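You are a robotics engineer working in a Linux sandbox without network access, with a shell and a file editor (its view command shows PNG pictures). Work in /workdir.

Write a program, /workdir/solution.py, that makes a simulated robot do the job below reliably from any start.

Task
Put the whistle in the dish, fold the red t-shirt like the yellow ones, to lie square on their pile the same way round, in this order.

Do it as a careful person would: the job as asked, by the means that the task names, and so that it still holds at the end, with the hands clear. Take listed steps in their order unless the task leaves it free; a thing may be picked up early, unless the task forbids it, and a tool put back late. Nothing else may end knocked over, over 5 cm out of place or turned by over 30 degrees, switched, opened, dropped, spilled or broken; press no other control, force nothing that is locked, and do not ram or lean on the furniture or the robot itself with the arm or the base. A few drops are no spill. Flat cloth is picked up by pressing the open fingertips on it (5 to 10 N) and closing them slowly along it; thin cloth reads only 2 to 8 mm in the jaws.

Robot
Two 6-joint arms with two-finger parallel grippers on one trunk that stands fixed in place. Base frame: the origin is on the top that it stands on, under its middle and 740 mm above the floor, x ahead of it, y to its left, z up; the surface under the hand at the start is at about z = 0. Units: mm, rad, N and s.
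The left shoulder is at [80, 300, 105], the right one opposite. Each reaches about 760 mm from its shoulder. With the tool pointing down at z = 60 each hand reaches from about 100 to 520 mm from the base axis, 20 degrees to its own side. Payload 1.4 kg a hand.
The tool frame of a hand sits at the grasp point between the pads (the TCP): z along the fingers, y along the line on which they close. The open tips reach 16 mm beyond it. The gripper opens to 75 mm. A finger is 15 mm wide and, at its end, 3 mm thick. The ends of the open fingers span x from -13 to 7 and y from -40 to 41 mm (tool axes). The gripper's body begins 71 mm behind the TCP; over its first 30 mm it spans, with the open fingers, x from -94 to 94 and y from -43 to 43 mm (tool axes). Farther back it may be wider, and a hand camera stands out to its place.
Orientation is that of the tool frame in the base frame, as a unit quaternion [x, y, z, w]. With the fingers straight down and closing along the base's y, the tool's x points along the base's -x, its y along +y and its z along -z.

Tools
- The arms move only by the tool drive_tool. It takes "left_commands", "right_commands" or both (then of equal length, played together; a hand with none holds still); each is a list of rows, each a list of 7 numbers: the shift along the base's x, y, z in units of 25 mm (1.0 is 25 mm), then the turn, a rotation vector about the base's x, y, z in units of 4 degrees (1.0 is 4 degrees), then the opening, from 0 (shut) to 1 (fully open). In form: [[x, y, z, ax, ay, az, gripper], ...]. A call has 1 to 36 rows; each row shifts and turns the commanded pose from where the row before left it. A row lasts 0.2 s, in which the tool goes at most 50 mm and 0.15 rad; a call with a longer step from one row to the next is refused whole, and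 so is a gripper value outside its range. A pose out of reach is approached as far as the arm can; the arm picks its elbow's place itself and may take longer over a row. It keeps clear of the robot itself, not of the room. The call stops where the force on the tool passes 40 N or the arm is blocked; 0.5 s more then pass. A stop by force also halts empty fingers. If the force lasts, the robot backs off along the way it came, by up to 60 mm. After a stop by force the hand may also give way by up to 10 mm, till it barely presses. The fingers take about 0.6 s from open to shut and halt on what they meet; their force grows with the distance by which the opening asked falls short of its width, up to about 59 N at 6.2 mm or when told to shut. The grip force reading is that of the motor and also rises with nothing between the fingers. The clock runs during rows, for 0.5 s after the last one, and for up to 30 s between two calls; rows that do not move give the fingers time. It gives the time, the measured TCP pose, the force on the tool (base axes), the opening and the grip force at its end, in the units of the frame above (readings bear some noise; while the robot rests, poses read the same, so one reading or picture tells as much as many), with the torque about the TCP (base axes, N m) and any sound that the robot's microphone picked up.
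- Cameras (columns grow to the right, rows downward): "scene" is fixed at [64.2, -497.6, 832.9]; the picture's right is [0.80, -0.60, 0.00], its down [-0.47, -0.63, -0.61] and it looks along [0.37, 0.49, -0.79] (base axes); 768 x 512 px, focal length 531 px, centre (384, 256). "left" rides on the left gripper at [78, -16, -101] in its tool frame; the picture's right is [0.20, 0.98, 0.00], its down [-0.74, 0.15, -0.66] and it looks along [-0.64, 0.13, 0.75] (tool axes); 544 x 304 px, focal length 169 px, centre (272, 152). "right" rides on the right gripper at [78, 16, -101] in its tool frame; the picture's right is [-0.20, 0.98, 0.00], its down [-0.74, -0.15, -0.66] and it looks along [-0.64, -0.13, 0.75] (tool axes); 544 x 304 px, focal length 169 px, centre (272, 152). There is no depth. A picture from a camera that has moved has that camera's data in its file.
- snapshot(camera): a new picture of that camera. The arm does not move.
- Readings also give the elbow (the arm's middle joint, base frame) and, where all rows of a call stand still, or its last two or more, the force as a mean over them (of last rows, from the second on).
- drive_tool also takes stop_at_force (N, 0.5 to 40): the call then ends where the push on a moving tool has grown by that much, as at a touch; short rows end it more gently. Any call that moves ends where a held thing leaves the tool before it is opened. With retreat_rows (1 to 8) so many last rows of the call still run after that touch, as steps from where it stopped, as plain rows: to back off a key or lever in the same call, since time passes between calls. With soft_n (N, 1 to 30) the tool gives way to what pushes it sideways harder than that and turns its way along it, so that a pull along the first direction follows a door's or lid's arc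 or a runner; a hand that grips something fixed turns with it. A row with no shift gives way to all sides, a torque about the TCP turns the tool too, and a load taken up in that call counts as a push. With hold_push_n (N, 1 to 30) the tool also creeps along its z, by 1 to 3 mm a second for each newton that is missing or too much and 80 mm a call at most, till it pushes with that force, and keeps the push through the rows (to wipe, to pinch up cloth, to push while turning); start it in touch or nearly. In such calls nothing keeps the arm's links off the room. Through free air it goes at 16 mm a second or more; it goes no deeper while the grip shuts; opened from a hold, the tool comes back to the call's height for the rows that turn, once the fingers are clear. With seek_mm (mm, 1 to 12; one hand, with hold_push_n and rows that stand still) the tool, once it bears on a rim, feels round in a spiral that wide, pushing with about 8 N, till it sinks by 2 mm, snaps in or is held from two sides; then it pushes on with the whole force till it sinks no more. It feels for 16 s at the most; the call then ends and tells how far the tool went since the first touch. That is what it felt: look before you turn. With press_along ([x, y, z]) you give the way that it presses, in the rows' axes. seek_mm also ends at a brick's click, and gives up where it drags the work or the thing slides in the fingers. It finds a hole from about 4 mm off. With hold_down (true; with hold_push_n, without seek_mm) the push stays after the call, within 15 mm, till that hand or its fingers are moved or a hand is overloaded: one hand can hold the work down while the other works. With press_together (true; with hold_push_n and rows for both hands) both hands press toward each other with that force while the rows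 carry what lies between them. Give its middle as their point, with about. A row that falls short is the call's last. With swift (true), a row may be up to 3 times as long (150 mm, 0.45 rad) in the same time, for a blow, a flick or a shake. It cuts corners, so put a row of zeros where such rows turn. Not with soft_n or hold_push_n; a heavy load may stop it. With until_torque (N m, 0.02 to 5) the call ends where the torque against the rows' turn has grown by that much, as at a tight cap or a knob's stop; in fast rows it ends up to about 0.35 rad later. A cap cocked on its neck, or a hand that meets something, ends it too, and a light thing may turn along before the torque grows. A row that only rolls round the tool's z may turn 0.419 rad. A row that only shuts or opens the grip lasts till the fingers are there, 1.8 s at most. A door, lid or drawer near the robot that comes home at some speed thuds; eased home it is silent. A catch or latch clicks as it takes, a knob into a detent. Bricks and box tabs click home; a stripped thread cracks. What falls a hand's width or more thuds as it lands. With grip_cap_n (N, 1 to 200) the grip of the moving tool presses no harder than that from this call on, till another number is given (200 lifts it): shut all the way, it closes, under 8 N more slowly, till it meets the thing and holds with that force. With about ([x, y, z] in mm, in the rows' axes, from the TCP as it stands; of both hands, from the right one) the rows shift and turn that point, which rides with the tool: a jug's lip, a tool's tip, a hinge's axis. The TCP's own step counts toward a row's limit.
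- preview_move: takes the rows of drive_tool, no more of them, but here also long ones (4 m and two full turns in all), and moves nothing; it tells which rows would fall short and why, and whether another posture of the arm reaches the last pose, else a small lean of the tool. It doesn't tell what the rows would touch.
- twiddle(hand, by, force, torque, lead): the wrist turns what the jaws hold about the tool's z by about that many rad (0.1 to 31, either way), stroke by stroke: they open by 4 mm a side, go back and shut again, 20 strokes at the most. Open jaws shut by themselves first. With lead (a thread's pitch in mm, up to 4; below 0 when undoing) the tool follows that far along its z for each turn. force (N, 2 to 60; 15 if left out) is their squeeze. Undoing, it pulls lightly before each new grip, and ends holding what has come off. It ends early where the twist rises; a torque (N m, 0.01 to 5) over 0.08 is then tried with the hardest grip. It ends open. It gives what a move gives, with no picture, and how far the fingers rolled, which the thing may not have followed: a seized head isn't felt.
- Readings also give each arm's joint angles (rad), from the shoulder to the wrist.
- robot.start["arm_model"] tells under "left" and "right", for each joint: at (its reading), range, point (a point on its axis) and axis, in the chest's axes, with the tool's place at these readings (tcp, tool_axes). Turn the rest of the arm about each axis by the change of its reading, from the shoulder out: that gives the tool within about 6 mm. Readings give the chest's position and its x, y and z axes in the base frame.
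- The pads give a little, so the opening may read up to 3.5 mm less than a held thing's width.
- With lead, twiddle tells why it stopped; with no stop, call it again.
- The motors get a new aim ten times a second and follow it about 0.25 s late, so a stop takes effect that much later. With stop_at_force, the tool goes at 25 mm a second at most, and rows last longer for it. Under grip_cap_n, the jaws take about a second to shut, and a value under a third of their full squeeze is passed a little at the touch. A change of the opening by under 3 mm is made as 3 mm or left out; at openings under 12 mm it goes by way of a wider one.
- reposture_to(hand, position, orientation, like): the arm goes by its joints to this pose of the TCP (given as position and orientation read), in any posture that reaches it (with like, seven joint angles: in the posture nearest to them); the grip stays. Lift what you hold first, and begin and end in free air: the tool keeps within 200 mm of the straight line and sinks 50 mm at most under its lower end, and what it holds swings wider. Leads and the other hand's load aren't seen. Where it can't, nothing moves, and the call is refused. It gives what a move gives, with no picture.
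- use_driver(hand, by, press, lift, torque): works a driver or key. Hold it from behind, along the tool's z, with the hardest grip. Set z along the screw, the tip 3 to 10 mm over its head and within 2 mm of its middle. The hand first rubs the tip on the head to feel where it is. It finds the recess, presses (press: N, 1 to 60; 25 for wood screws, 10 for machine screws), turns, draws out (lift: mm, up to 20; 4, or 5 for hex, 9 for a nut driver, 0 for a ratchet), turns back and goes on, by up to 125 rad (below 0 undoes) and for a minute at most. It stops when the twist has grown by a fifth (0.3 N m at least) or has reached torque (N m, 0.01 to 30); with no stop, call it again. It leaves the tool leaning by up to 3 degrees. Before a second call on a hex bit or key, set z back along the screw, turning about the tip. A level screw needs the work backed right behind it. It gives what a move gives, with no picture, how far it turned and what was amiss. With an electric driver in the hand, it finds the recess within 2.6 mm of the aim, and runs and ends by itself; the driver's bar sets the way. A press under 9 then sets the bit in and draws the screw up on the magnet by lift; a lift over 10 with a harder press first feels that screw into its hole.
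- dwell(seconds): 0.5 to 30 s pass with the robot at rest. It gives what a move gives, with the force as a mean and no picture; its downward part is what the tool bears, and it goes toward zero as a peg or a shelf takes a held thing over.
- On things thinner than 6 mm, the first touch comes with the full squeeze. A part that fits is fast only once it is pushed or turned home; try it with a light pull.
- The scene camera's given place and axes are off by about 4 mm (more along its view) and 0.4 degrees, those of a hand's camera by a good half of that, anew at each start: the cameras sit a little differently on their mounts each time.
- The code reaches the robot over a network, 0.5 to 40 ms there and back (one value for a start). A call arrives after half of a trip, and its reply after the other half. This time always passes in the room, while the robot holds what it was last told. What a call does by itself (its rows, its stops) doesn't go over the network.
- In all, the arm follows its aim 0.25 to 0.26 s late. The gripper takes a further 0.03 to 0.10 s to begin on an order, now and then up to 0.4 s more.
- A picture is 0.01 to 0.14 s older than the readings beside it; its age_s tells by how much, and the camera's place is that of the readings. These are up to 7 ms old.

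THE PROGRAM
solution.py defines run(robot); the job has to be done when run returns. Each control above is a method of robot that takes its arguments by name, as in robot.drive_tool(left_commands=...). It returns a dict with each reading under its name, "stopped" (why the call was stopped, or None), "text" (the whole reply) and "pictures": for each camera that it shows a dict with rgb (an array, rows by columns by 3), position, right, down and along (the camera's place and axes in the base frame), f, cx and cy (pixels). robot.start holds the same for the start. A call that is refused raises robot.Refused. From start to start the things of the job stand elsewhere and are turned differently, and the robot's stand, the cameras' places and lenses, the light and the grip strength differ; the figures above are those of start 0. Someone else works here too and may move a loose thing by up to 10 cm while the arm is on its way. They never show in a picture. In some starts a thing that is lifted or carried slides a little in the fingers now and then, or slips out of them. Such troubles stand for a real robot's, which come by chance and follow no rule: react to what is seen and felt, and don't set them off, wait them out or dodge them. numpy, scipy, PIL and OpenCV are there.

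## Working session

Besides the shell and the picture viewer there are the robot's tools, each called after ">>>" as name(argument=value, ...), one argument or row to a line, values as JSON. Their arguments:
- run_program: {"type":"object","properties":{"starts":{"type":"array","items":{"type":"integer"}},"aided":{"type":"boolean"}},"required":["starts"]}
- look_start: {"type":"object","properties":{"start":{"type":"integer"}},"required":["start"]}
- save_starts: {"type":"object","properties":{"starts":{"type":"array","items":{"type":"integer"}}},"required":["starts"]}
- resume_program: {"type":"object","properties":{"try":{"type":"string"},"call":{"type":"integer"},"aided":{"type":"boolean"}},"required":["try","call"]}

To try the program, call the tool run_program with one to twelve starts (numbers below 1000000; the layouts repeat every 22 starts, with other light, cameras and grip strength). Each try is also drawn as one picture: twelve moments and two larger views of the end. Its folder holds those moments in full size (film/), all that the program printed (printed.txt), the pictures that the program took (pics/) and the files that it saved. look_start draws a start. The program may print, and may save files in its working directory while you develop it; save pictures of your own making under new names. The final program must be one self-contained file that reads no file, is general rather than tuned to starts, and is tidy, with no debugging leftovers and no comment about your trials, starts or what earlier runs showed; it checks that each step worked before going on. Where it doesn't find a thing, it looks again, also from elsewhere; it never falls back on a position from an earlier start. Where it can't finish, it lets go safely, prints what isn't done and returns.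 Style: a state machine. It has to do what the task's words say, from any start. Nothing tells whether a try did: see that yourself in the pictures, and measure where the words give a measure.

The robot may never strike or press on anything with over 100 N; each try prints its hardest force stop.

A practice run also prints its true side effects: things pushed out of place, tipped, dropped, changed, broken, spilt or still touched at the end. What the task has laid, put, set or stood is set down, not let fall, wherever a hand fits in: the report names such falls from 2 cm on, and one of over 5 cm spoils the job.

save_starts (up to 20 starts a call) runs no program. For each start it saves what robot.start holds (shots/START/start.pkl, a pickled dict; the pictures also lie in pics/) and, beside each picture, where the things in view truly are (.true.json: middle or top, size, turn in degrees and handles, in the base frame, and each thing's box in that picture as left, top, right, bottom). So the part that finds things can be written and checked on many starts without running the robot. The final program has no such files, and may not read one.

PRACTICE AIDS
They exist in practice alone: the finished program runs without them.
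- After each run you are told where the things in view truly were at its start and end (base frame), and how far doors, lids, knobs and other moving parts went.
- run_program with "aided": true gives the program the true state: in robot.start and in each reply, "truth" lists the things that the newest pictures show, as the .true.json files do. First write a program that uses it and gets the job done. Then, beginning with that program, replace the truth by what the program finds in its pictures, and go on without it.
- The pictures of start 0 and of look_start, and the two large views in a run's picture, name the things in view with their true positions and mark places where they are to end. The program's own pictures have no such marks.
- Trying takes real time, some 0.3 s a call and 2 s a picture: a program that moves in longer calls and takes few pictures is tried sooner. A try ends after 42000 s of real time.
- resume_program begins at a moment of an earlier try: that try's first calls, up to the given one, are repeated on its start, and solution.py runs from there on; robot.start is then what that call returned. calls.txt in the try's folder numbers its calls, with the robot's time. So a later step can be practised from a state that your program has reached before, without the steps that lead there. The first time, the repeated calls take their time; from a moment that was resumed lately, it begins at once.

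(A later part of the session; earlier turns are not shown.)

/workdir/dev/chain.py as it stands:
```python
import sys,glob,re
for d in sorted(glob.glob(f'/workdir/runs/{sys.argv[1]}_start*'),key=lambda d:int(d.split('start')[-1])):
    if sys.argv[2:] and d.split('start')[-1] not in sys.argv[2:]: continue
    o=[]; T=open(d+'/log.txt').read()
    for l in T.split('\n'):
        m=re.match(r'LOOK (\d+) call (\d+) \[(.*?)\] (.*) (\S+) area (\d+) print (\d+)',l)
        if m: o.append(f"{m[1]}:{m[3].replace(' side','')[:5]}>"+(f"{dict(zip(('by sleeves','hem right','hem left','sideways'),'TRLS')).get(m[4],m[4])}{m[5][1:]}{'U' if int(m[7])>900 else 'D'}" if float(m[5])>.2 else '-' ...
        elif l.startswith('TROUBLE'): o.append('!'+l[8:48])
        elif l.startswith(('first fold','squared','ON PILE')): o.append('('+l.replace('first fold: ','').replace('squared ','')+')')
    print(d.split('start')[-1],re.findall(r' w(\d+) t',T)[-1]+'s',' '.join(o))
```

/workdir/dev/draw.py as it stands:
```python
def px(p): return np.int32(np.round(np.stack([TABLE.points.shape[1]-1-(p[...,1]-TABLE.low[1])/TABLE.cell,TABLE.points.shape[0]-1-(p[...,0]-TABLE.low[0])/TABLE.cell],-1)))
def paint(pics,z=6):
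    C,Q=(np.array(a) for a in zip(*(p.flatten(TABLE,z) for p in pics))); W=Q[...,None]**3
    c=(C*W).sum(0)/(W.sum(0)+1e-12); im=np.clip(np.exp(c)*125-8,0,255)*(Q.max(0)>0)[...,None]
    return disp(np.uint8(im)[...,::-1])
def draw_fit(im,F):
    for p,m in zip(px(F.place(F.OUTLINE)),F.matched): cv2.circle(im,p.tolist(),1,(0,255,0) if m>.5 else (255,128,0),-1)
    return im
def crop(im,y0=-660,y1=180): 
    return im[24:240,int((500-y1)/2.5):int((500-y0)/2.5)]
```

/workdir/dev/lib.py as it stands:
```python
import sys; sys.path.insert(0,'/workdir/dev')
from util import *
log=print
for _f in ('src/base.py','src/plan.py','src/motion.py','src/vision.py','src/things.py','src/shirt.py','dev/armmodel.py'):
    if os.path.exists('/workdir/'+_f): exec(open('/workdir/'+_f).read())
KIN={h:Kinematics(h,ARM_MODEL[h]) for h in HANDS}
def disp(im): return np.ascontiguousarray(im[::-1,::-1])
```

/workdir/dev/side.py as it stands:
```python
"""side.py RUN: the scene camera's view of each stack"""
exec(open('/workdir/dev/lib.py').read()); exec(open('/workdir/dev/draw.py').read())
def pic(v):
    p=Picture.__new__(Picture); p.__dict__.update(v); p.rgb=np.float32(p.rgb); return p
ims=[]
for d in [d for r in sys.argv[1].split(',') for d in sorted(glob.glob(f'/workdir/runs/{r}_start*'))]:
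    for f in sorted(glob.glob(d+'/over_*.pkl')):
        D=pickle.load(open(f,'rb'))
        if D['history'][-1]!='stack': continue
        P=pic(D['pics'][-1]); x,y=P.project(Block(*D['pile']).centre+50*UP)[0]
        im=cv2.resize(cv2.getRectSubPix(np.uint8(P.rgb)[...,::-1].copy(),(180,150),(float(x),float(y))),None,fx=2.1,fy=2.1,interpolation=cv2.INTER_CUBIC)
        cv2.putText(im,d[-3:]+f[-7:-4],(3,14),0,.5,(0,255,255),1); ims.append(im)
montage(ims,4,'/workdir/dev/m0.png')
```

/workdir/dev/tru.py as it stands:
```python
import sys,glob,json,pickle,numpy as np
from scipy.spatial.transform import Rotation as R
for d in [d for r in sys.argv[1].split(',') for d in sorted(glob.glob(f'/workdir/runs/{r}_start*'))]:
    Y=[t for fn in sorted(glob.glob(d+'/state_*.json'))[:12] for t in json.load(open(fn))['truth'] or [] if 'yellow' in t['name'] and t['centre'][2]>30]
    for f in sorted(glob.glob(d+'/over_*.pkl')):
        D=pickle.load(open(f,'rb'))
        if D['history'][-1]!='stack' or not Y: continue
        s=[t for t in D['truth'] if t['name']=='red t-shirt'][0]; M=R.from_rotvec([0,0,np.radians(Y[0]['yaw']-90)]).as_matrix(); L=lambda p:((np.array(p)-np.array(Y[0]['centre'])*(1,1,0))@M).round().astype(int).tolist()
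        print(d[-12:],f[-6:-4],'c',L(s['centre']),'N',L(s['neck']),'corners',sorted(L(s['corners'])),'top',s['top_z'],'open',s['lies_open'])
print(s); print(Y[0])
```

>>> run_program(
  starts=[242,243,244,245,246,247,248,249,250,251,252,253],
  aided=true,
)

```text
start 242: the program ran to its end; ended at 743 s after 526 calls; force stops 0; side effects: none; picture: runs/059_start242/film.png
truly, at the start (base frame, mm): whistle middle [472.0, 152.0, 11.0], turned 66.0 degrees; dish top [505.0, 248.0, 4.0], turned -170.0 degrees; red t-shirt middle [394.0, -366.0, 28.0], its own corners (two of the hem, then the upper outer ends) [[420.0, -312.0, 36.0], [419.0, -369.0, 1.0], [364.0, -412.0, 1.0], [396.0, -258.0, 15.0]], the middle of its top edge [337.0, -343.0, 2.0], 20% lying open; folded yellow t-shirt middle [282.0, 242.0, 39.0], turned 86.0 degrees; folded yellow t-shirt middle [279.0, 248.0, 18.0], turned 86.0 degrees; dish middle [505.0, 248.0, 9.0], turned -170.0 degrees; laundry board middle [281.0, 244.0, 4.0], turned 86.0 degrees
truly, at the end (base frame, mm): whistle middle [513.0, 244.0, 15.0], turned 12.0 degrees; dish top [505.0, 248.0, 4.0], turned -170.0 degrees; red t-shirt middle [277.0, -184.0, 5.0], its own corners (two of the hem, then the upper outer ends) [[429.0, 28.0, 2.0], [157.0, 44.0, 21.0], [294.0, -282.0, 7.0], [477.0, -320.0, 7.0]], the middle of its top edge [220.0, -375.0, 2.0], 77% lying open
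truly, parts that move: bedside lamp switch slides from 0 (shut) to 2 (open) mm: -0 at the start, -0 to -0 on the way, -0 at the end
Not done: the red t-shirt does not lie neatly folded on the pile.

start 243: the program ran to its end; ended at 660 s after 435 calls; force stops 0; side effects: none; picture: runs/059_start243/film.png
truly, at the start (base frame, mm): whistle middle [507.0, 156.0, 11.0], turned 118.0 degrees; dish top [514.0, 308.0, 4.0], turned 95.0 degrees; red t-shirt middle [316.0, -334.0, 28.0], its own corners (two of the hem, then the upper outer ends) [[316.0, -274.0, 36.0], [340.0, -325.0, 1.0], [311.0, -388.0, 1.0], [270.0, -237.0, 15.0]], the middle of its top edge [256.0, -339.0, 2.0], 20% lying open; folded yellow t-shirt middle [280.0, 222.0, 39.0], turned 84.0 degrees; dish middle [514.0, 308.0, 9.0], turned 95.0 degrees; folded yellow t-shirt middle [278.0, 230.0, 18.0], turned 84.0 degrees; laundry board middle [279.0, 224.0, 4.0], turned 84.0 degrees
truly, at the end (base frame, mm): whistle middle [519.0, 304.0, 15.0], turned 98.0 degrees; dish top [514.0, 308.0, 4.0], turned 95.0 degrees; red t-shirt middle [262.0, -193.0, 9.0], its own corners (two of the hem, then the upper outer ends) [[222.0, 34.0, 5.0], [338.0, 11.0, 2.0], [401.0, -294.0, 1.0], [304.0, -309.0, 23.0]], the middle of its top edge [205.0, -371.0, 2.0], 66% lying open; folded yellow t-shirt middle [290.0, 214.0, 39.0], turned 88.0 degrees
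truly, parts that move: bedside lamp switch slides from 0 (shut) to 2 (open) mm: -0 at the start, -0 to -0 on the way, -0 at the end
Not done: the red t-shirt does not lie neatly folded on the pile.

start 244: the program ran to its end; ended at 570 s after 379 calls; force stops 0; side effects: none; picture: runs/059_start244/film.png
truly, at the start (base frame, mm): whistle middle [513.0, 158.0, 11.0], turned 81.0 degrees; dish top [521.0, 288.0, 4.0], turned 81.0 degrees; red t-shirt middle [371.0, -285.0, 28.0], its own corners (two of the hem, then the upper outer ends) [[361.0, -226.0, 36.0], [393.0, -272.0, 1.0], [374.0, -339.0, 1.0], [310.0, -196.0, 15.0]], the middle of its top edge [312.0, -300.0, 2.0], 20% lying open; folded yellow t-shirt middle [292.0, 261.0, 39.0], turned 83.0 degrees; folded yellow t-shirt middle [290.0, 271.0, 18.0], turned 82.0 degrees; laundry board middle [291.0, 263.0, 4.0], turned 82.0 degrees; dish middle [521.0, 288.0, 9.0], turned 81.0 degrees
truly, at the end (base frame, mm): whistle middle [518.0, 283.0, 15.0], turned 83.0 degrees; dish top [521.0, 288.0, 4.0], turned 81.0 degrees; red t-shirt middle [313.0, 255.0, 61.0], its own corners (two of the hem, then the upper outer ends) [[212.0, 216.0, 52.0], [232.0, 358.0, 59.0], [252.0, 202.0, 71.0], [296.0, 289.0, 66.0]], the middle of its top edge [198.0, 226.0, 54.0], 30% lying open; folded yellow t-shirt middle [292.0, 261.0, 39.0], turned 83.0 degrees
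truly, parts that move: bedside lamp switch slides from 0 (shut) to 2 (open) mm: -0 at the start, -0 to -0 on the way, -0 at the end
Not done: the red t-shirt does not lie neatly folded on the pile.

start 245: the program ran to its end; ended at 705 s after 453 calls; force stops 0; side effects: none; picture: runs/059_start245/film.png
truly, at the start (base frame, mm): whistle middle [435.0, 11.0, 11.0], turned 66.0 degrees; dish top [466.0, 142.0, 4.0], turned 92.0 degrees; red t-shirt middle [318.0, -468.0, 28.0], its own corners (two of the hem, then the upper outer ends) [[312.0, -408.0, 36.0], [341.0, -457.0, 1.0], [317.0, -523.0, 1.0], [263.0, -375.0, 15.0]], the middle of its top edge [258.0, -478.0, 2.0], 20% lying open; dish middle [466.0, 142.0, 9.0], turned 92.0 degrees; folded yellow t-shirt middle [262.0, 121.0, 39.0], turned 92.0 degrees; folded yellow t-shirt middle [256.0, 123.0, 18.0], turned 91.0 degrees; laundry board middle [261.0, 123.0, 4.0], turned 92.0 degrees
truly, at the end (base frame, mm): whistle middle [472.0, 149.0, 15.0], turned 90.0 degrees; dish top [466.0, 142.0, 4.0], turned 92.0 degrees; red t-shirt middle [261.0, -301.0, 7.0], its own corners (two of the hem, then the upper outer ends) [[247.0, -75.0, 2.0], [371.0, -86.0, 2.0], [459.0, -428.0, 10.0], [278.0, -370.0, 15.0]], the middle of its top edge [218.0, -495.0, 2.0], 68% lying open
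truly, parts that move: bedside lamp switch slides from 0 (shut) to 2 (open) mm: -0 at the start, -0 to -0 on the way, -0 at the end
Not done: the red t-shirt does not lie neatly folded on the pile.

start 246: the program ran to its end; ended at 658 s after 439 calls; force stops 1, the hardest at 40 N; side effects: none; picture: runs/059_start246/film.png
truly, at the start (base frame, mm): whistle middle [488.0, 130.0, 11.0], turned 105.0 degrees; dish top [506.0, 265.0, 4.0], turned -18.0 degrees; red t-shirt middle [401.0, -391.0, 28.0], its own corners (two of the hem, then the upper outer ends) [[405.0, -331.0, 36.0], [426.0, -384.0, 1.0], [391.0, -445.0, 1.0], [363.0, -290.0, 15.0]], the middle of its top edge [341.0, -391.0, 2.0], 20% lying open; dish middle [506.0, 265.0, 9.0], turned -18.0 degrees; folded yellow t-shirt middle [289.0, 207.0, 39.0], turned 91.0 degrees; folded yellow t-shirt middle [285.0, 209.0, 18.0], turned 90.0 degrees; laundry board middle [288.0, 208.0, 4.0], turned 91.0 degrees
truly, at the end (base frame, mm): whistle middle [523.0, 259.0, 15.0], turned 160.0 degrees; dish top [506.0, 265.0, 4.0], turned -18.0 degrees; red t-shirt middle [290.0, 211.0, 67.0], its own corners (two of the hem, then the upper outer ends) [[213.0, 136.0, 62.0], [257.0, 304.0, 64.0], [219.0, 167.0, 53.0], [268.0, 257.0, 88.0]], the middle of its top edge [175.0, 229.0, 53.0], 26% lying open; folded yellow t-shirt middle [289.0, 207.0, 39.0], turned 91.0 degrees; folded yellow t-shirt middle [285.0, 209.0, 18.0], turned 90.0 degrees
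truly, parts that move: bedside lamp switch slides from 0 (shut) to 2 (open) mm: -0 at the start, -0 to -0 on the way, -0 at the end

start 247: the program ran to its end; ended at 391 s after 280 calls; force stops 0; side effects: none; picture: runs/059_start247/film.png
truly, at the start (base frame, mm): whistle middle [491.0, 132.0, 11.0], turned 98.0 degrees; dish top [517.0, 302.0, 4.0], turned 66.0 degrees; red t-shirt middle [437.0, -344.0, 28.0], its own corners (two of the hem, then the upper outer ends) [[448.0, -285.0, 36.0], [462.0, -340.0, 1.0], [420.0, -396.0, 1.0], [411.0, -239.0, 15.0]], the middle of its top edge [377.0, -337.0, 2.0], 20% lying open; folded yellow t-shirt middle [291.0, 261.0, 39.0], turned 90.0 degrees; folded yellow t-shirt middle [288.0, 264.0, 18.0], turned 89.0 degrees; laundry board middle [290.0, 262.0, 4.0], turned 90.0 degrees; dish middle [517.0, 302.0, 9.0], turned 66.0 degrees
truly, at the end (base frame, mm): whistle middle [519.0, 295.0, 15.0], turned 61.0 degrees; dish top [517.0, 302.0, 4.0], turned 66.0 degrees; red t-shirt middle [230.0, -68.0, 38.0], its own corners (two of the hem, then the upper outer ends) [[170.0, -111.0, 1.0], [267.0, -93.0, 13.0], [162.0, -66.0, 12.0], [287.0, -32.0, 29.0]], the middle of its top edge [198.0, -94.0, 2.0], 17% lying open; folded yellow t-shirt middle [291.0, 261.0, 39.0], turned 90.0 degrees; folded yellow t-shirt middle [288.0, 264.0, 18.0], turned 89.0 degrees; laundry board middle [290.0, 262.0, 4.0], turned 90.0 degrees
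truly, parts that move: bedside lamp switch slides from 0 (shut) to 2 (open) mm: -0 at the start, -0 to -0 on the way, -0 at the end
Not done: the red t-shirt does not lie neatly folded on the pile.

start 248: the program ran to its end; ended at 610 s after 396 calls; force stops 0; side effects: none; picture: runs/059_start248/film.png
truly, at the start (base frame, mm): whistle middle [499.0, 132.0, 11.0], turned 83.0 degrees; dish top [516.0, 255.0, 4.0], turned 113.0 degrees; red t-shirt middle [355.0, -298.0, 28.0], its own corners (two of the hem, then the upper outer ends) [[345.0, -239.0, 36.0], [377.0, -286.0, 1.0], [357.0, -352.0, 1.0], [295.0, -209.0, 15.0]], the middle of its top edge [296.0, -312.0, 2.0], 20% lying open; folded yellow t-shirt middle [288.0, 255.0, 39.0], turned 92.0 degrees; folded yellow t-shirt middle [282.0, 256.0, 18.0], turned 92.0 degrees; laundry board middle [286.0, 256.0, 4.0], turned 92.0 degrees; dish middle [516.0, 255.0, 9.0], turned 113.0 degrees
truly, at the end (base frame, mm): whistle middle [521.0, 256.0, 15.0], turned 113.0 degrees; dish top [516.0, 255.0, 4.0], turned 113.0 degrees; red t-shirt middle [299.0, 255.0, 69.0], its own corners (two of the hem, then the upper outer ends) [[217.0, 212.0, 51.0], [229.0, 333.0, 63.0], [256.0, 178.0, 69.0], [296.0, 292.0, 67.0]], the middle of its top edge [196.0, 261.0, 51.0], 23% lying open; folded yellow t-shirt middle [288.0, 255.0, 39.0], turned 92.0 degrees
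truly, parts that move: bedside lamp switch slides from 0 (shut) to 2 (open) mm: -0 at the start, -0 to -0 on the way, -0 at the end
Not done: the red t-shirt does not lie neatly folded on the pile.

start 249: the program ran to its end; ended at 707 s after 454 calls; force stops 0; side effects: none; picture: runs/059_start249/film.png
truly, at the start (base frame, mm): whistle middle [497.0, 100.0, 11.0], turned 84.0 degrees; dish top [506.0, 302.0, 4.0], turned 89.0 degrees; red t-shirt middle [384.0, -338.0, 28.0], its own corners (two of the hem, then the upper outer ends) [[385.0, -278.0, 36.0], [409.0, -330.0, 1.0], [377.0, -392.0, 1.0], [341.0, -240.0, 15.0]], the middle of its top edge [324.0, -342.0, 2.0], 20% lying open; folded yellow t-shirt middle [293.0, 225.0, 39.0], turned 89.0 degrees; dish middle [506.0, 302.0, 9.0], turned 89.0 degrees; folded yellow t-shirt middle [290.0, 230.0, 18.0], turned 88.0 degrees; laundry board middle [292.0, 227.0, 4.0], turned 88.0 degrees
truly, at the end (base frame, mm): whistle middle [505.0, 296.0, 15.0], turned 86.0 degrees; dish top [504.0, 302.0, 4.0], turned 89.0 degrees; red t-shirt middle [268.0, -300.0, 6.0], its own corners (two of the hem, then the upper outer ends) [[266.0, -74.0, 18.0], [407.0, -93.0, 2.0], [461.0, -433.0, 4.0], [271.0, -372.0, 12.0]], the middle of its top edge [221.0, -491.0, 2.0], 71% lying open; folded yellow t-shirt middle [293.0, 225.0, 39.0], turned 89.0 degrees
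truly, parts that move: bedside lamp switch slides from 0 (shut) to 2 (open) mm: -0 at the start, -0 to -0 on the way, -0 at the end
Not done: the red t-shirt does not lie neatly folded on the pile.

start 250: the program ran to its end; ended at 751 s after 501 calls; force stops 0; side effects: none; picture: runs/059_start250/film.png
truly, at the start (base frame, mm): whistle middle [510.0, 130.0, 11.0], turned 76.0 degrees; dish top [491.0, 267.0, 4.0], turned -97.0 degrees; red t-shirt middle [363.0, -368.0, 28.0], its own corners (two of the hem, then the upper outer ends) [[357.0, -308.0, 36.0], [386.0, -357.0, 1.0], [361.0, -422.0, 1.0], [309.0, -275.0, 15.0]], the middle of its top edge [303.0, -378.0, 2.0], 20% lying open; dish middle [491.0, 267.0, 9.0], turned -97.0 degrees; folded yellow t-shirt middle [282.0, 194.0, 39.0], turned 79.0 degrees; folded yellow t-shirt middle [280.0, 204.0, 18.0], turned 79.0 degrees; laundry board middle [281.0, 196.0, 4.0], turned 79.0 degrees
truly, at the end (base frame, mm): whistle middle [493.0, 266.0, 15.0], turned -103.0 degrees; dish top [492.0, 267.0, 4.0], turned -97.0 degrees; red t-shirt middle [282.0, 218.0, 66.0], its own corners (two of the hem, then the upper outer ends) [[196.0, 188.0, 59.0], [265.0, 306.0, 33.0], [213.0, 205.0, 55.0], [231.0, 262.0, 61.0]], the middle of its top edge [176.0, 268.0, 51.0], 27% lying open; folded yellow t-shirt middle [275.0, 196.0, 39.0], turned 84.0 degrees
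truly, parts that move: bedside lamp switch slides from 0 (shut) to 2 (open) mm: -0 at the start, -0 to -0 on the way, -0 at the end
Not done: the red t-shirt does not lie neatly folded on the pile.

start 251: the program ran to its end; ended at 690 s after 439 calls; force stops 0; side effects: none; picture: runs/059_start251/film.png
truly, at the start (base frame, mm): whistle middle [445.0, 59.0, 11.0], turned 94.0 degrees; dish top [462.0, 223.0, 4.0], turned 87.0 degrees; red t-shirt middle [304.0, -411.0, 28.0], its own corners (two of the hem, then the upper outer ends) [[321.0, -353.0, 36.0], [330.0, -409.0, 1.0], [283.0, -461.0, 1.0], [288.0, -304.0, 15.0]], the middle of its top edge [245.0, -398.0, 2.0], 20% lying open; dish middle [462.0, 223.0, 9.0], turned 87.0 degrees; folded yellow t-shirt middle [255.0, 109.0, 39.0], turned 84.0 degrees; folded yellow t-shirt middle [253.0, 117.0, 18.0], turned 83.0 degrees; laundry board middle [254.0, 111.0, 4.0], turned 83.0 degrees
truly, at the end (base frame, mm): whistle middle [469.0, 234.0, 15.0], turned 86.0 degrees; dish top [462.0, 223.0, 4.0], turned 87.0 degrees; red t-shirt middle [216.0, -308.0, 9.0], its own corners (two of the hem, then the upper outer ends) [[241.0, -232.0, 6.0], [175.0, -136.0, 18.0], [392.0, -216.0, 9.0], [127.0, -502.0, 4.0]], the middle of its top edge [329.0, -419.0, 5.0], 55% lying open
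truly, parts that move: bedside lamp switch slides from 0 (shut) to 2 (open) mm: -0 at the start, -0 to -0 on the way, -0 at the end
Not done: the red t-shirt does not lie neatly folded on the pile.

start 252: the program ran to its end; ended at 725 s after 473 calls; force stops 0; side effects: none; picture: runs/059_start252/film.png
truly, at the start (base frame, mm): whistle middle [526.0, 52.0, 11.0], turned 97.0 degrees; dish top [504.0, 218.0, 4.0], turned -99.0 degrees; red t-shirt middle [339.0, -436.0, 28.0], its own corners (two of the hem, then the upper outer ends) [[346.0, -376.0, 36.0], [364.0, -431.0, 1.0], [326.0, -489.0, 1.0], [306.0, -333.0, 15.0]], the middle of its top edge [278.0, -433.0, 2.0], 20% lying open; dish middle [504.0, 218.0, 9.0], turned -99.0 degrees; folded yellow t-shirt middle [281.0, 125.0, 39.0], turned 100.0 degrees; folded yellow t-shirt middle [276.0, 122.0, 18.0], turned 99.0 degrees; laundry board middle [279.0, 126.0, 4.0], turned 99.0 degrees
truly, at the end (base frame, mm): whistle middle [507.0, 219.0, 15.0], turned 84.0 degrees; dish top [504.0, 218.0, 4.0], turned -99.0 degrees; red t-shirt middle [235.0, -173.0, 15.0], its own corners (two of the hem, then the upper outer ends) [[182.0, -253.0, 12.0], [295.0, -292.0, 19.0], [190.0, -167.0, 14.0], [289.0, -179.0, 5.0]], the middle of its top edge [240.0, -285.0, 3.0], 26% lying open
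truly, parts that move: bedside lamp switch slides from 0 (shut) to 2 (open) mm: -0 at the start, -0 to -0 on the way, -0 at the end
Not done: the red t-shirt does not lie neatly folded on the pile.

start 253: the program ran to its end; ended at 718 s after 496 calls; force stops 0; side effects: none; picture: runs/059_start253/film.png
truly, at the start (base frame, mm): whistle middle [512.0, 131.0, 11.0], turned 83.0 degrees; dish top [513.0, 259.0, 4.0], turned 98.0 degrees; red t-shirt middle [372.0, -365.0, 28.0], its own corners (two of the hem, then the upper outer ends) [[392.0, -308.0, 36.0], [398.0, -365.0, 1.0], [348.0, -414.0, 1.0], [363.0, -258.0, 15.0]], the middle of its top edge [314.0, -349.0, 2.0], 20% lying open; folded yellow t-shirt middle [304.0, 216.0, 39.0], turned 101.0 degrees; folded yellow t-shirt middle [299.0, 213.0, 18.0], turned 100.0 degrees; dish middle [513.0, 259.0, 9.0], turned 98.0 degrees; laundry board middle [303.0, 218.0, 4.0], turned 100.0 degrees
truly, at the end (base frame, mm): whistle middle [514.0, 254.0, 15.0], turned 93.0 degrees; dish top [513.0, 259.0, 4.0], turned 98.0 degrees; red t-shirt middle [224.0, -301.0, 9.0], its own corners (two of the hem, then the upper outer ends) [[218.0, -82.0, 8.0], [267.0, -82.0, 17.0], [140.0, -394.0, 14.0], [276.0, -383.0, 11.0]], the middle of its top edge [218.0, -497.0, 2.0], 46% lying open; folded yellow t-shirt middle [304.0, 216.0, 39.0], turned 101.0 degrees
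truly, parts that move: bedside lamp switch slides from 0 (shut) to 2 (open) mm: -0 at the start, -0 to -0 on the way, -0 at the end
Not done: the red t-shirt does not lie neatly folded on the pile.
```

```bash
cd /workdir; export PYTHONDONTWRITEBYTECODE=1; python3 dev/chain.py 059 | cut -c1-900; grep -h -o "would meet [a-z' ]*" runs/059_start*/log.txt | sort | uniq -c; python3 dev/over.py 059; cp dev/m0.png dev/m1.png; python3 dev/tru.py 059 | head -n -2; python3 dev/side.py 059
```

```text
242 6944s 1:>- 2:drag>- !a hand is empty @grasp>take>check_hold 3:drag>- 4:ends>L.33U 5:drag>- 6:ends>R.82D 7:sleev>T.79U 8:diago>L.69U 9:side>S.83U 10:first>S.70D (<259,-284 98d 389x252> [25,56] 0.91) (collar 76 hem 207 98781) 11:secon>- (<218,-282 91d 404x167> [14.02,2.94] 0.94) (<218,-282 91d 404x167> [14.02,2.94] 0.94) 12:half>- (<218,-181 89d 211x188> [10.77,2.88] 0.92) (ON PILE <298,225 -2d 204x204> <291,232 -5d 219x188> 0.98 {edges:0.68 size:0.98 outline:0.67 turn:0.44 squareness:0.59 creases:0.88 print:0.92 collar:0.73}) 13:stack>- 14:stack>- 15:drag>- 16:drag>- 17:ends>- 18:sleev>T.66D 19:diago>L.74D 20:side>S.85D 21:side>S.84U 22:first>S.58D (<261,-294 89d 408x222> [17.89,51] 0.93) 23:diago>L.52D 24:side>- 25:drag>- 26:ends>L.89D 27:side>S.82D
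243 6852s 1:>- 2:drag>- 3:ends>L.43D 4:side>L.39D 5:drag>L.43D 6:side>S.59D 7:side>S.84D 8:side>S.69U 9:diago>L.83D 10:side>S.83U 11:first>S.69D (<269,-276 92d 391x251> [27,65] 0.94) (collar 91 hem 210 100431) 12:secon>- (<222,-272 91d 404x164> [16.82,6.67] 0.95) (<222,-272 91d 404x164> [16.82,6.67] 0.95) 13:half>- (<261,-188 100d 206x186> [18.38,13.14] 0.94) (ON PILE <302,195 -1d 192x185> <288,210 -6d 222x186> 1.51 {edges:1.13 size:1.51 outline:0.47 turn:0.65 squareness:0.62 creases:0.79 print:0.41 collar:0.10}) 14:stack>- 15:stack>- 16:drag>- 17:drag>R.30D 18:ends>R.48D 19:sleev>T.58D 20:diago>L.58D 21:side>S.73D 22:side>S.63D 23:diago>L.63D 24:side>S.69D
244 5993s 1:>- 2:drag>- 3:drag>- 4:drag>- 5:ends>R.86D 6:sleev>T.78D 7:diago>L.70D 8:side>S.87D 9:side>S.86U 10:first>S.86D (<279,-284 91d 414x255> [21,52] 0.94) (collar 78 hem 239 106706) 11:secon>- (<223,-279 89d 420x150> [19.88,5.66] 0.97) (<223,-279 89d 420x150> [19.88,5.66] 0.97) 12:drag>- 13:drag>- 14:drag>- 15:drag>- 16:ends>T.93U 17:diago>L.88D 18:side>S.85U 19:first>S.74D (<274,-292 94d 405x238> [21,63] 0.93) (collar 71 hem 217 99369) 20:secon>- (<223,-286 87d 423x162> [10.24,6.15] 0.95) (<223,-286 87d 423x162> [10.24,6.15] 0.95) 21:half>- (<221,-174 89d 206x191> [18.06,3.12] 0.98) (ON PILE <305,263 -0d 211x211> <299,262 -8d 226x190> 1.67 {edges:0.89 size:1.53 outline:0.83 turn:0.92 squareness:0.74 creases:0.80 print:0.74 collar:1.67}) 22:stack>-
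245 6866s 1:>- 2:drag>- !a hand is empty @grasp>take>check_hold 3:drag>- 4:drag>- 5:ends>L.86U 6:side>S.83D 7:side>S.86D 8:first>S.68D (<260,-295 91d 412x248> [29,70] 0.93) (collar 94 hem 211 104444) 9:secon>- (<217,-290 88d 429x155> [6.43,14.10] 0.97) (<217,-290 88d 429x155> [6.43,14.10] 0.97) 10:half>- (<194,-164 88d 219x191> [9.78,3.03] 0.94) (ON PILE <252,120 9d 215x169> <258,121 0d 222x190> 1.67 {edges:0.58 size:0.79 outline:0.98 turn:1.09 squareness:0.88 creases:0.97 print:0.21 collar:1.67}) 11:stack>- 12:stack>- !the shirt has moved @grasp 13:stack>- 14:drag>- 15:drag>- 16:drag>- 17:drag>- 18:ends>L.90U 19:side>S.86D 20:side>S.69U 21:diago>L.85D 22:side>S.77U 23:first>S.58D (<254,-285 88d 402x236> [24,61] 0.93) (collar 85 hem 207 95231) 24:side>S.62U 25:diago>L.43D 26:side>L.35D 27:drag>- 28:ends>L.78D 29:side>S.87U
246 6184s 1:>- 2:drag>R.26D 3:ends>L.42D 4:drag>- 5:ends>L.77D 6:side>S.85D 7:side>S.87U 8:first>S.83D (<282,-294 88d 415x259> [22,54] 0.93) (collar 78 hem 241 107238) 9:secon>- (<230,-288 83d 426x169> [11.36,5.32] 0.96) (<230,-288 83d 426x169> [11.36,5.32] 0.96) 10:half>- (<256,-198 84d 206x186> [20,2.96] 0.96) !a hand is empty @grasp>take>check_hold 11:half>- (<256,-211 78d 214x185> [14.31,3.74] 0.94) !stopped in row 10 (right hand): the forc 12:half>- (<265,-235 127d 181x159> [15.74,10.71] 0.94) 13:drag>- 14:drag>- 15:ends>L.49U !a hand is empty @grasp>take>check_hold 16:ends>L.40U 17:sleev>S.72D 18:side>S.74U 19:diago>L.84D 20:side>S.88U 21:first>S.83D (<286,-295 88d 417x267> [18.82,53] 0.92) (collar 81 hem 240 107806) 22:secon>- (<234,-289 83d 424x171> [10.70,2.35] 0.96) (<234,-289 83d 424x171> [10.70,2.35] 0.96) 23:half>- (<227,-188 81d 210x179> [14.91,5.80] 0.96) (ON PILE <274,214
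247 3801s 1:>- 2:drag>- 3:ends>- 4:drag>- 5:ends>R.87D 6:sleev>T.86D !a hand is empty @grasp>take>check_hold 7:sleev>T.83D 8:diago>L.76D 9:side>S.90U 10:first>S.83D (<285,-289 91d 415x263> [20,51] 0.91) (collar 66 hem 238 106475) 11:secon>- (<237,-286 84d 430x153> [9.89,10.39] 0.97) (<237,-286 84d 430x153> [9.89,10.39] 0.97) 12:half>- (<243,-181 86d 204x202> [11.30,7.36] 0.97) !a hand is empty @grasp>take>check_hold 13:half>- (<246,-192 77d 209x195> [10.11,7.01] 0.95) !a hand is empty @grasp>take>check_hold 14:half>- (<246,-200 72d 210x194> [15.03,5.73] 0.93) !stopped in row 5 (left hand): the held t !a hand fell short of its goal @look>trav !a hand fell short of its goal @look>trav !a hand fell short of its goal @look>trav !a hand fell short of its goal @look>trav !a hand fell short of its goal @look>trav !a hand fell short of its goal @look>trav !a hand fell short of its goal @look>tra
248 6000s 1:>- 2:drag>- 3:drag>- 4:ends>T.90D 5:diago>L.79D 6:side>S.89D 7:side>S.87D 8:first>S.85D (<275,-294 90d 419x256> [19.47,60] 0.93) (collar 83 hem 227 107919) 9:secon>- (<216,-289 87d 425x152> [8.61,26] 0.95) (<216,-289 87d 425x152> [8.61,26] 0.95) 10:drag>- 11:drag>- !a hand is empty @lift>check_hold 12:drag>- 13:drag>- 14:drag>- 15:ends>R.84U 16:sleev>T.81D 17:diago>L.84D 18:side>S.86D 19:side>S.83U 20:first>S.83D (<281,-290 89d 416x258> [20,52] 0.94) (collar 79 hem 241 107562) 21:secon>- (<231,-285 86d 427x154> [11.03,11.81] 0.97) (<231,-285 86d 427x154> [11.03,11.81] 0.97) 22:half>- (<238,-178 84d 217x169> [4.50,8.34] 0.96) (ON PILE <285,271 6d 201x166> <279,266 0d 220x190> 1.14 {edges:0.53 size:1.14 outline:0.62 turn:0.71 squareness:0.72 creases:0.64 print:0.31 collar:0.10}) 23:stack>-
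249 6939s 1:>- 2:drag>- 3:ends>L.36D 4:drag>- 5:ends>R.89D 6:sleev>T.77D 7:diago>L.67D 8:side>S.88U 9:first>S.81D (<273,-291 91d 402x247> [21,66] 0.94) (collar 81 hem 223 103394) 10:secon>- (<225,-285 86d 418x150> [12.43,23] 0.96) (<225,-285 86d 418x150> [12.43,23] 0.96) 11:drag>- 12:drag>- 13:ends>R.67D 14:sleev>T.80D 15:diago>L.83D 16:side>S.84U 17:first>S.79D (<266,-288 93d 408x232> [19.68,70] 0.93) (collar 73 hem 212 99000) 18:secon>- (<225,-286 88d 422x148> [11.31,16.19] 0.96) (<225,-286 88d 422x148> [11.31,16.19] 0.96) 19:drag>- 20:drag>- 21:ends>R.40U 22:sleev>S.35D 23:side>R.80U 24:sleev>T.71D 25:diago>L.80D 26:side>S.83D 27:side>S.84D
250 7130s !the whistle is not in the jaws @ 1:>- 2:drag>- 3:drag>L.50D 4:side>- 5:drag>- 6:ends>L.86D 7:side>S.76D 8:side>S.85U 9:first>S.77D (<270,-284 92d 409x259> [18.31,49] 0.92) (collar 80 hem 232 103494) 10:secon>- (<219,-279 90d 419x154> [9.62,9.26] 0.98) (<219,-279 90d 419x154> [9.62,9.26] 0.98) 11:half>- (<194,-176 88d 211x201> [7.22,9.61] 0.95) !a hand does not hold all layers @ 12:half>- (<203,-185 78d 210x186> [9.57,15.06] 0.91) (ON PILE <286,197 -18d 192x180> <288,195 -9d 222x189> 1.76 {edges:0.49 size:1.51 outline:1.26 turn:1.06 squareness:1.05 creases:1.76 print:0.49 collar:0.42}) 13:stack>- 14:stack>- !the shirt has moved @grasp 15:stack>- !a hand fell short of its goal @grasp>tak 16:stack>- !a hand fell short of its goal @grasp>tak 17:stack>- !a hand is empty @grasp>take>check_hold 18:stack>- 19:drag>- 20:drag>- 21:ends>R.88D 22:sleev>T.82D 23:diago>L.79D 24:side>S.73U 2
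251 6896s 1:>- 2:drag>- 3:ends>T.61D 4:diago>L.68D 5:side>S.84U 6:first>S.75D (<267,-289 93d 402x238> [34,68] 0.94) (collar 77 hem 206 101731) 7:secon>- (<228,-284 85d 425x165> [10.10,7.77] 0.96) (<228,-284 85d 425x165> [10.10,7.77] 0.96) 8:half>- (<270,-198 92d 218x185> [10.52,3.51] 0.96) (ON PILE <269,102 -1d 220x198> <261,113 -6d 223x190> 1.31 {edges:1.05 size:1.11 outline:1.31 turn:0.61 squareness:0.92 creases:0.59 print:0.23 collar:1.04}) 9:stack>- 10:stack>- 11:drag>- 12:drag>R.21D 13:drag>L.28U 14:drag>- 15:drag>- 16:ends>T.85U 17:diago>L.85D 18:side>S.79U 19:first>S.60D (<269,-278 92d 396x241> [30,69] 0.88) (collar 79 hem 182 93912) 20:side>S.73U 21:diago>L.77D 22:side>S.58U 23:side>S.58D 24:diago>L.66D 25:side>S.57U 26:side>S.58D
252 6977s 1:>- 2:drag>- 3:drag>- 4:drag>- 5:ends>R.46D 6:sleev>- 7:drag>- 8:ends>R.89D 9:sleev>T.87D 10:diago>L.71D 11:side>S.86U 12:first>S.87D (<285,-284 92d 419x262> [18.88,49] 0.91) (collar 78 hem 236 107444) 13:secon>- (<224,-283 88d 427x163> [9.69,5.48] 0.97) (<224,-283 88d 427x163> [9.69,5.48] 0.97) 14:half>- (<244,-191 90d 213x179> [12.39,6.55] 0.96) (ON PILE <277,130 11d 233x185> <273,130 9d 224x190> 0.73 {edges:0.42 size:0.71 outline:0.63 turn:0.21 squareness:0.66 creases:0.66 print:0.24 collar:0.73}) 15:stack>- 16:stack>L.25U 17:drag>- 18:drag>- 19:drag>R.30U 20:ends>T.87U 21:diago>L.73D 22:side>S.67U 23:side>S.81D 24:side>S.70U 25:diago>L.76D 26:side>S.84U 27:first>S.75D (<275,-276 88d 412x248> [13.43,50] 0.93) (collar 84 hem 231 99775) 28:secon>- (<229,-273 86d 413x172> [11.82,2.50] 0.96) (<229,-273 86d 413x172> [11.82,2.50] 0.96)
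253 6994s 1:>- 2:drag>- 3:ends>- 4:drag>- 5:ends>R.44U 6:sleev>T.70U 7:diago>L.76D 8:side>S.86U 9:first>S.87D (<284,-291 90d 409x279> [22,44] 0.91) (collar 93 hem 241 110275) 10:secon>- (<224,-282 86d 425x166> [10.14,2.81] 0.97) (<224,-282 86d 425x166> [10.14,2.81] 0.97) 11:half>- (<230,-183 83d 214x186> [6.84,5.77] 0.96) (ON PILE <315,215 9d 225x199> <310,223 11d 223x189> 1.19 {edges:1.00 size:1.10 outline:0.83 turn:0.34 squareness:0.75 creases:1.19 print:0.66 collar:1.04}) 12:stack>- 13:stack>- 14:drag>- 15:drag>- 16:ends>R.34U 17:drag>R.28U 18:ends>R.76D 19:sleev>T.79U 20:diago>L.83D 21:side>S.69U 22:side>S.82D 23:side>S.67U 24:diago>L.81D 25:side>S.88U 26:first>S.85D (<278,-291 90d 403x277> [23,47] 0.91) (collar 92 hem 242 107800)
     12 would meet the other arm
      5 would meet the robot's body
059/242.02 edges [  2. -12.   7.  16.] size [220. 209.] box [204. 204.] out [ 3. 12.  4.  2.] yaw 4 fill 0.87 print [ 49. -28.] size 0.98 print 0.92 cr 0.066
059/243.02 edges [ 11. -27. -14.  22.] size [208. 195.] box [192. 185.] out [8. 8. 4. 5.] yaw 5 fill 0.86 print [ 30. -12.] size 1.51 edges 1.13 cr 0.059
059/244.02 edges [ 8.  1. 21. 16.] size [230. 225.] box [211. 211.] out [ 4. 15. 12.  2.] yaw 7 fill 0.84 print [ 53. -22.] collar 1.67 size 1.53 cr 0.060
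059/245.02 edges [-14.  14.  -0.   2.] size [242. 181.] box [215. 169.] out [ 9. 18. 10.  2.] yaw 9 fill 0.81 print [36.  3.] collar 1.67 turn 1.09 cr 0.072
059/246.04 edges [-15.  12.  10.  -0.] size [226. 199.] box [209. 179.] out [ 6. 11. 11.  9.] yaw -2 fill 0.82 print [44.  8.] squareness 0.83 size 0.79 cr 0.025
059/248.02 edges [ -5. -13.  -3.  -3.] size [216. 180.] box [201. 166.] out [ 4. 11.  6.  7.] yaw 6 fill 0.84 print [33. -4.] size 1.14 squareness 0.72 cr 0.048
059/250.03 edges [-12.  -6.  10.   1.] size [226. 191.] box [192. 180.] out [11. 23.  1. 11.] yaw -9 fill 0.77 print [27.  9.] creases 1.76 size 1.51 cr 0.132
059/251.02 edges [ 7.  8.  8. 25.] size [245. 215.] box [220. 198.] out [ 2. 24. 14.  3.] yaw 5 fill 0.80 print [35. -2.] outline 1.31 size 1.11 cr 0.044
059/252.02 edges [ 8.  7.  4. 10.] size [245. 200.] box [233. 185.] out [ 2. 10.  6. 10.] yaw 2 fill 0.86 print [41.  7.] collar 0.73 size 0.71 cr 0.050
059/253.02 edges [ 3.  3.  4. 24.] size [234. 215.] box [225. 199.] out [ 2.  7.  3. 12.] yaw -3 fill 0.84 print [37. 20.] creases 1.19 size 1.10 cr 0.089
059_start242 02 c [16, -10, 65] N [-94, -17, 51] corners [[-86, -105, 57], [-86, 68, 57], [91, 84, 57], [111, -93, 64]] top 99.0 open 0.28
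059_start243 02 c [23, -10, 66] N [-61, -6, 53] corners [[-81, 70, 69], [-47, -114, 36], [98, 84, 85], [126, -74, 66]] top 98.0 open 0.26
059_start244 02 c [22, -3, 61] N [-89, -46, 54] corners [[-86, -92, 52], [-60, 113, 44], [110, 88, 65], [122, -74, 66]] top 81.0 open 0.3
059_start245 02 c [10, 4, 67] N [-113, 29, 57] corners [[-92, 76, 51], [-76, -97, 51], [95, -67, 66], [98, 89, 70]] top 99.0 open 0.25
059_start246 04 c [1, 4, 67] N [-114, 24, 53] corners [[-103, 88, 56], [-80, -96, 59], [93, 74, 62], [96, -80, 71]] top 97.0 open 0.26
059_start248 02 c [11, 0, 69] N [-92, 9, 51] corners [[-100, 74, 65], [-98, -72, 61], [103, 75, 75], [104, -61, 69]] top 99.0 open 0.23
059_start250 03 c [7, 7, 67] N [-87, 27, 51] corners [[-108, 100, 65], [-55, -92, 65], [102, -59, 82], [103, 79, 74]] top 98.0 open 0.25
059_start251 02 c [21, -10, 64] N [-98, 7, 51] corners [[-98, 75, 60], [-68, -122, 41], [107, 81, 62], [120, -78, 69]] top 92.0 open 0.3
059_start252 02 c [18, 1, 64] N [-109, 16, 51] corners [[-110, 85, 56], [-73, -99, 55], [108, -72, 76], [112, 83, 72]] top 87.0 open 0.28
059_start253 02 c [16, 3, 64] N [-105, 30, 52] corners [[-112, 85, 48], [-59, -118, 13], [105, 85, 79], [114, -86, 72]] top 96.0 open 0.3
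```

View /workdir/dev/m1.png

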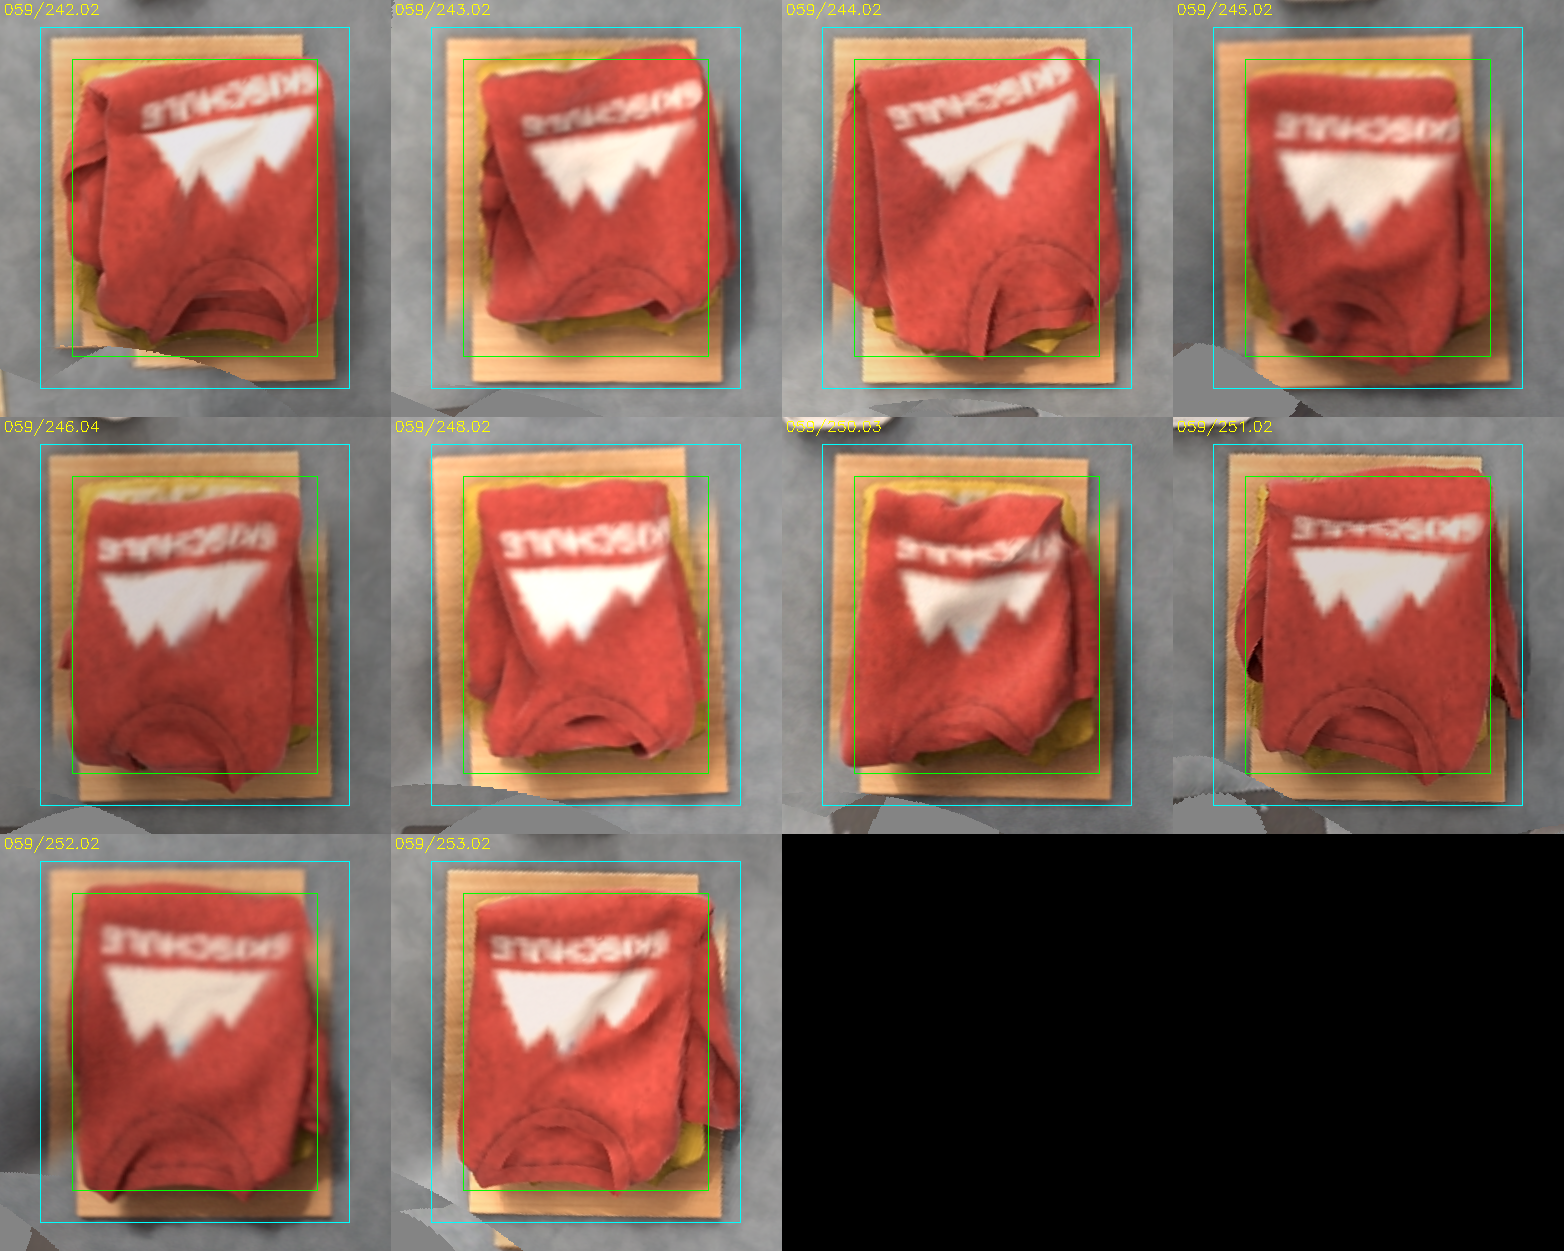

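```bash
cd /workdir; awk '/STATE stack/{n++} n>=1' runs/059_start247/log.txt | grep -v "^      l\|snap\|^STATE\|^LOOK" | sed 's/hand out of reach, approached as far as the arm can//g' | cut -c1-290 | awk 'NR>7 && NR<18 || NR>48' | head -48
```

```text
  aim left [1,1,-0] [-0,-1,-3] miss [0,0,0] 1
  aim right [-2,-7,1] [2,1,-1] miss [2,-10,0] 1
[227] w3125 t320.9 | l [321, -80, 37] F[0, 0, 1] w55.4 g0 | r [187, -92, 25] F[0, 0, 1] w55.7 g0 
[228] w3214 t324.3 | l [325, -104, 28] F[-2, 3, 4] w6.9 g12 | r [190, -104, 16] F[-2, 3, 5] w0.0 g44 
TROUBLE a hand is empty @grasp>take>check_hold
[229] w3272 t326.7 | l [334, -92, 83] F[1, -2, -1] w33.9 g0 | r [170, -120, 85] F[0, 0, -2] w34.0 g0 
[230] w3276 t329.6 | l [391, 201, 471] F[0, -1, -1] w23.0 g0 | r [250, -554, 372] F[0, 1, -2] w22.0 g0 
squared <246,-192 77d 209x195> [10.11,7.01] 0.95
[234] w3281 t332.1 | l [450, 370, 361] F[0, -1, 0] w23.0 g0 | r [254, -554, 371] F[0, -1, 2] w22.0 g0 
[236] w3283 t333.7 | l [283, 167, 365] F[0, -1, -1] w23.0 g0 | r [254, -554, 371] F[0, -1, 1] w22.0 g0 
[268] w3665 t379.3 | l [321, -167, 63] F[-3, -10, 3] w7.0 g22 | r [212, -105, 70] F[5, 10, -1] w4.1 g58 
[269] w3723 t381.2 | l [342, -211, 188] F[1, 1, -1] w0.0 g45 | r [221, -84, 195] F[0, 1, 0] w3.9 g58 stopped in row 5 (left hand): the held thing left the tool; the commanded pose is now the measured one stopped in row 5 (left hand): the held thing left the tool; the commanded pose is now 
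TROUBLE stopped in row 5 (left hand): the held thing left the tool; the commanded pose is now the measured one @lift>move>play
[270] w3749 t382.4 | r [237, -78, 141] F[-6, 0, 10] w3.9 g58  right : row 3 (row 3: the arm would meet the other arm; short by 5.0 mm and 0.017 rad)
[271] w3782 t384.2 | l [356, -200, 155] F[4, -4, -6] w34.0 g0 | r [234, -71, 144] F[-2, 4, 6] w33.5 g0  left : row 5 (row 5: the arm would meet the other arm; short by 6.0 mm and 0.157 rad)
[272] w3793 t385.1 | l [387, -144, 161] F[-5, -8, -12] w22.0 g0  left : row 2 (row 2: the arm would meet the other arm; short by 59.0 mm and 0.14 rad)
TROUBLE a hand fell short of its goal @look>travel>play
[273] w3794 t385.9 | l [387, -143, 162] F[-5, -10, -11] w22.0 g0  left : row 1 (row 1: the arm would meet the other arm; short by 88.0 mm and 0.209 rad)
TROUBLE a hand fell short of its goal @look>travel>play
[274] w3795 t386.6 | l [387, -144, 162] F[-4, -9, -11] w22.0 g0  left : row 1 (row 1: the arm would meet the other arm; short by 91.0 mm and 0.209 rad)
TROUBLE a hand fell short of its goal @look>travel>play
[275] w3796 t387.4 | l [387, -143, 163] F[-4, -10, -12] w22.0 g0  left : row 1 (row 1: the arm would meet the other arm; short by 89.0 mm and 0.209 rad)
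TROUBLE a hand fell short of its goal @look>travel>play
[276] w3797 t388.1 | l [387, -143, 163] F[-5, -9, -12] w22.0 g0  left : row 1 (row 1: the arm would meet the other arm; short by 89.0 mm and 0.209 rad)
TROUBLE a hand fell short of its goal @look>travel>play
[277] w3798 t388.9 | l [387, -143, 163] F[-4, -8, -12] w22.0 g0  left : row 1 (row 1: the arm would meet the other arm; short by 88.0 mm and 0.209 rad)
TROUBLE a hand fell short of its goal @look>travel>play
[278] w3799 t389.6 | l [387, -143, 163] F[-5, -9, -12] w22.0 g0  left : row 1 (row 1: the arm would meet the other arm; short by 91.0 mm and 0.209 rad)
TROUBLE a hand fell short of its goal @look>travel>play
[279] w3800 t390.4 | l [387, -143, 163] F[-5, -8, -12] w22.0 g0  left : row 1 (row 1: the arm would meet the other arm; short by 88.0 mm and 0.209 rad)
TROUBLE a hand fell short of its goal @look>travel>play
[280] w3801 t391.1 | l [387, -143, 163] F[-5, -9, -12] w22.0 g0  left : row 1 (row 1: the arm would meet the other arm; short by 86.0 mm and 0.209 rad)
```

```bash
cd /workdir; for d in runs/057_start* runs/059_start*; do echo -n "${d: -3} "; grep -m1 -o "front [0-9]*" $d/log.txt | tr '\n' ' '; awk '/^lay /{l=$0} /^LOOK/{ if ($0 ~ /first side/ && l!="") {split(l,a,"{"); match(a[3],/\[[0-9]+/); printf "| %s>%s top %s ", prev, $8, substr(a[3],RSTART+1,RLENGTH-1); l=""} prev=$7 } /^first fold/{printf "c%s h%s ",$4,$6}' $d/log.txt; echo; done
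```

```text
230 front 582 | 0.89>0.86 top 557 c79 h229 | 0.85>0.81 top 557 c92 h232 
231 front 590 | 0.84>0.76 top 572 c85 h242 | 0.86>0.86 top 572 c90 h242 
232 front 582 | 0.85>0.63 top 572 c77 h208 | 0.89>0.80 top 572 c87 h233 
233 front 594 | 0.88>0.83 top 572 c73 h226 
234 front 622 | 0.83>0.80 top 572 c71 h228 
235 front 577 | 0.85>0.84 top 572 c93 h248 | 0.82>0.85 top 572 c93 h242 
236 front 587 | 0.81>0.75 top 572 c86 h237 
237 front 584 | 0.89>0.85 top 572 c89 h238 
238 front 577 | 0.83>0.79 top 572 c87 h212 | 0.87>0.83 top 572 c81 h223 
239 front 580 | 0.84>0.84 top 572 c78 h232 
240 front 584 | 0.88>0.85 top 572 c83 h235 
241 front 582 | 0.81>0.73 top 572 c66 h242 
242 front 590 | 0.83>0.70 top 545 c76 h207 | 0.84>0.58 top 545 
243 front 587 | 0.83>0.69 top 545 c91 h210 
244 front 584 | 0.86>0.86 top 545 c78 h239 | 0.85>0.74 top 545 c71 h217 
245 front 530 | 0.86>0.68 top 545 c94 h211 | 0.77>0.58 top 545 c85 h207 
246 front 580 | 0.87>0.83 top 545 c78 h241 | 0.88>0.83 top 545 c81 h240 
247 front 574 | 0.90>0.83 top 545 c66 h238 
248 front 580 | 0.87>0.85 top 545 c83 h227 | 0.83>0.83 top 545 c79 h241 
249 front 577 | 0.88>0.81 top 545 c81 h223 | 0.84>0.79 top 545 c73 h212 
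250 front 590 | 0.85>0.77 top 545 c80 h232 | 0.84>0.80 top 545 c74 h214 
251 front 537 | 0.84>0.75 top 545 c77 h206 | 0.79>0.60 top 545 c79 h182 
252 front 577 | 0.86>0.87 top 545 c78 h236 | 0.84>0.75 top 545 c84 h231 
253 front 587 | 0.86>0.87 top 545 c93 h241 | 0.88>0.85 top 545 c92 h242 
```

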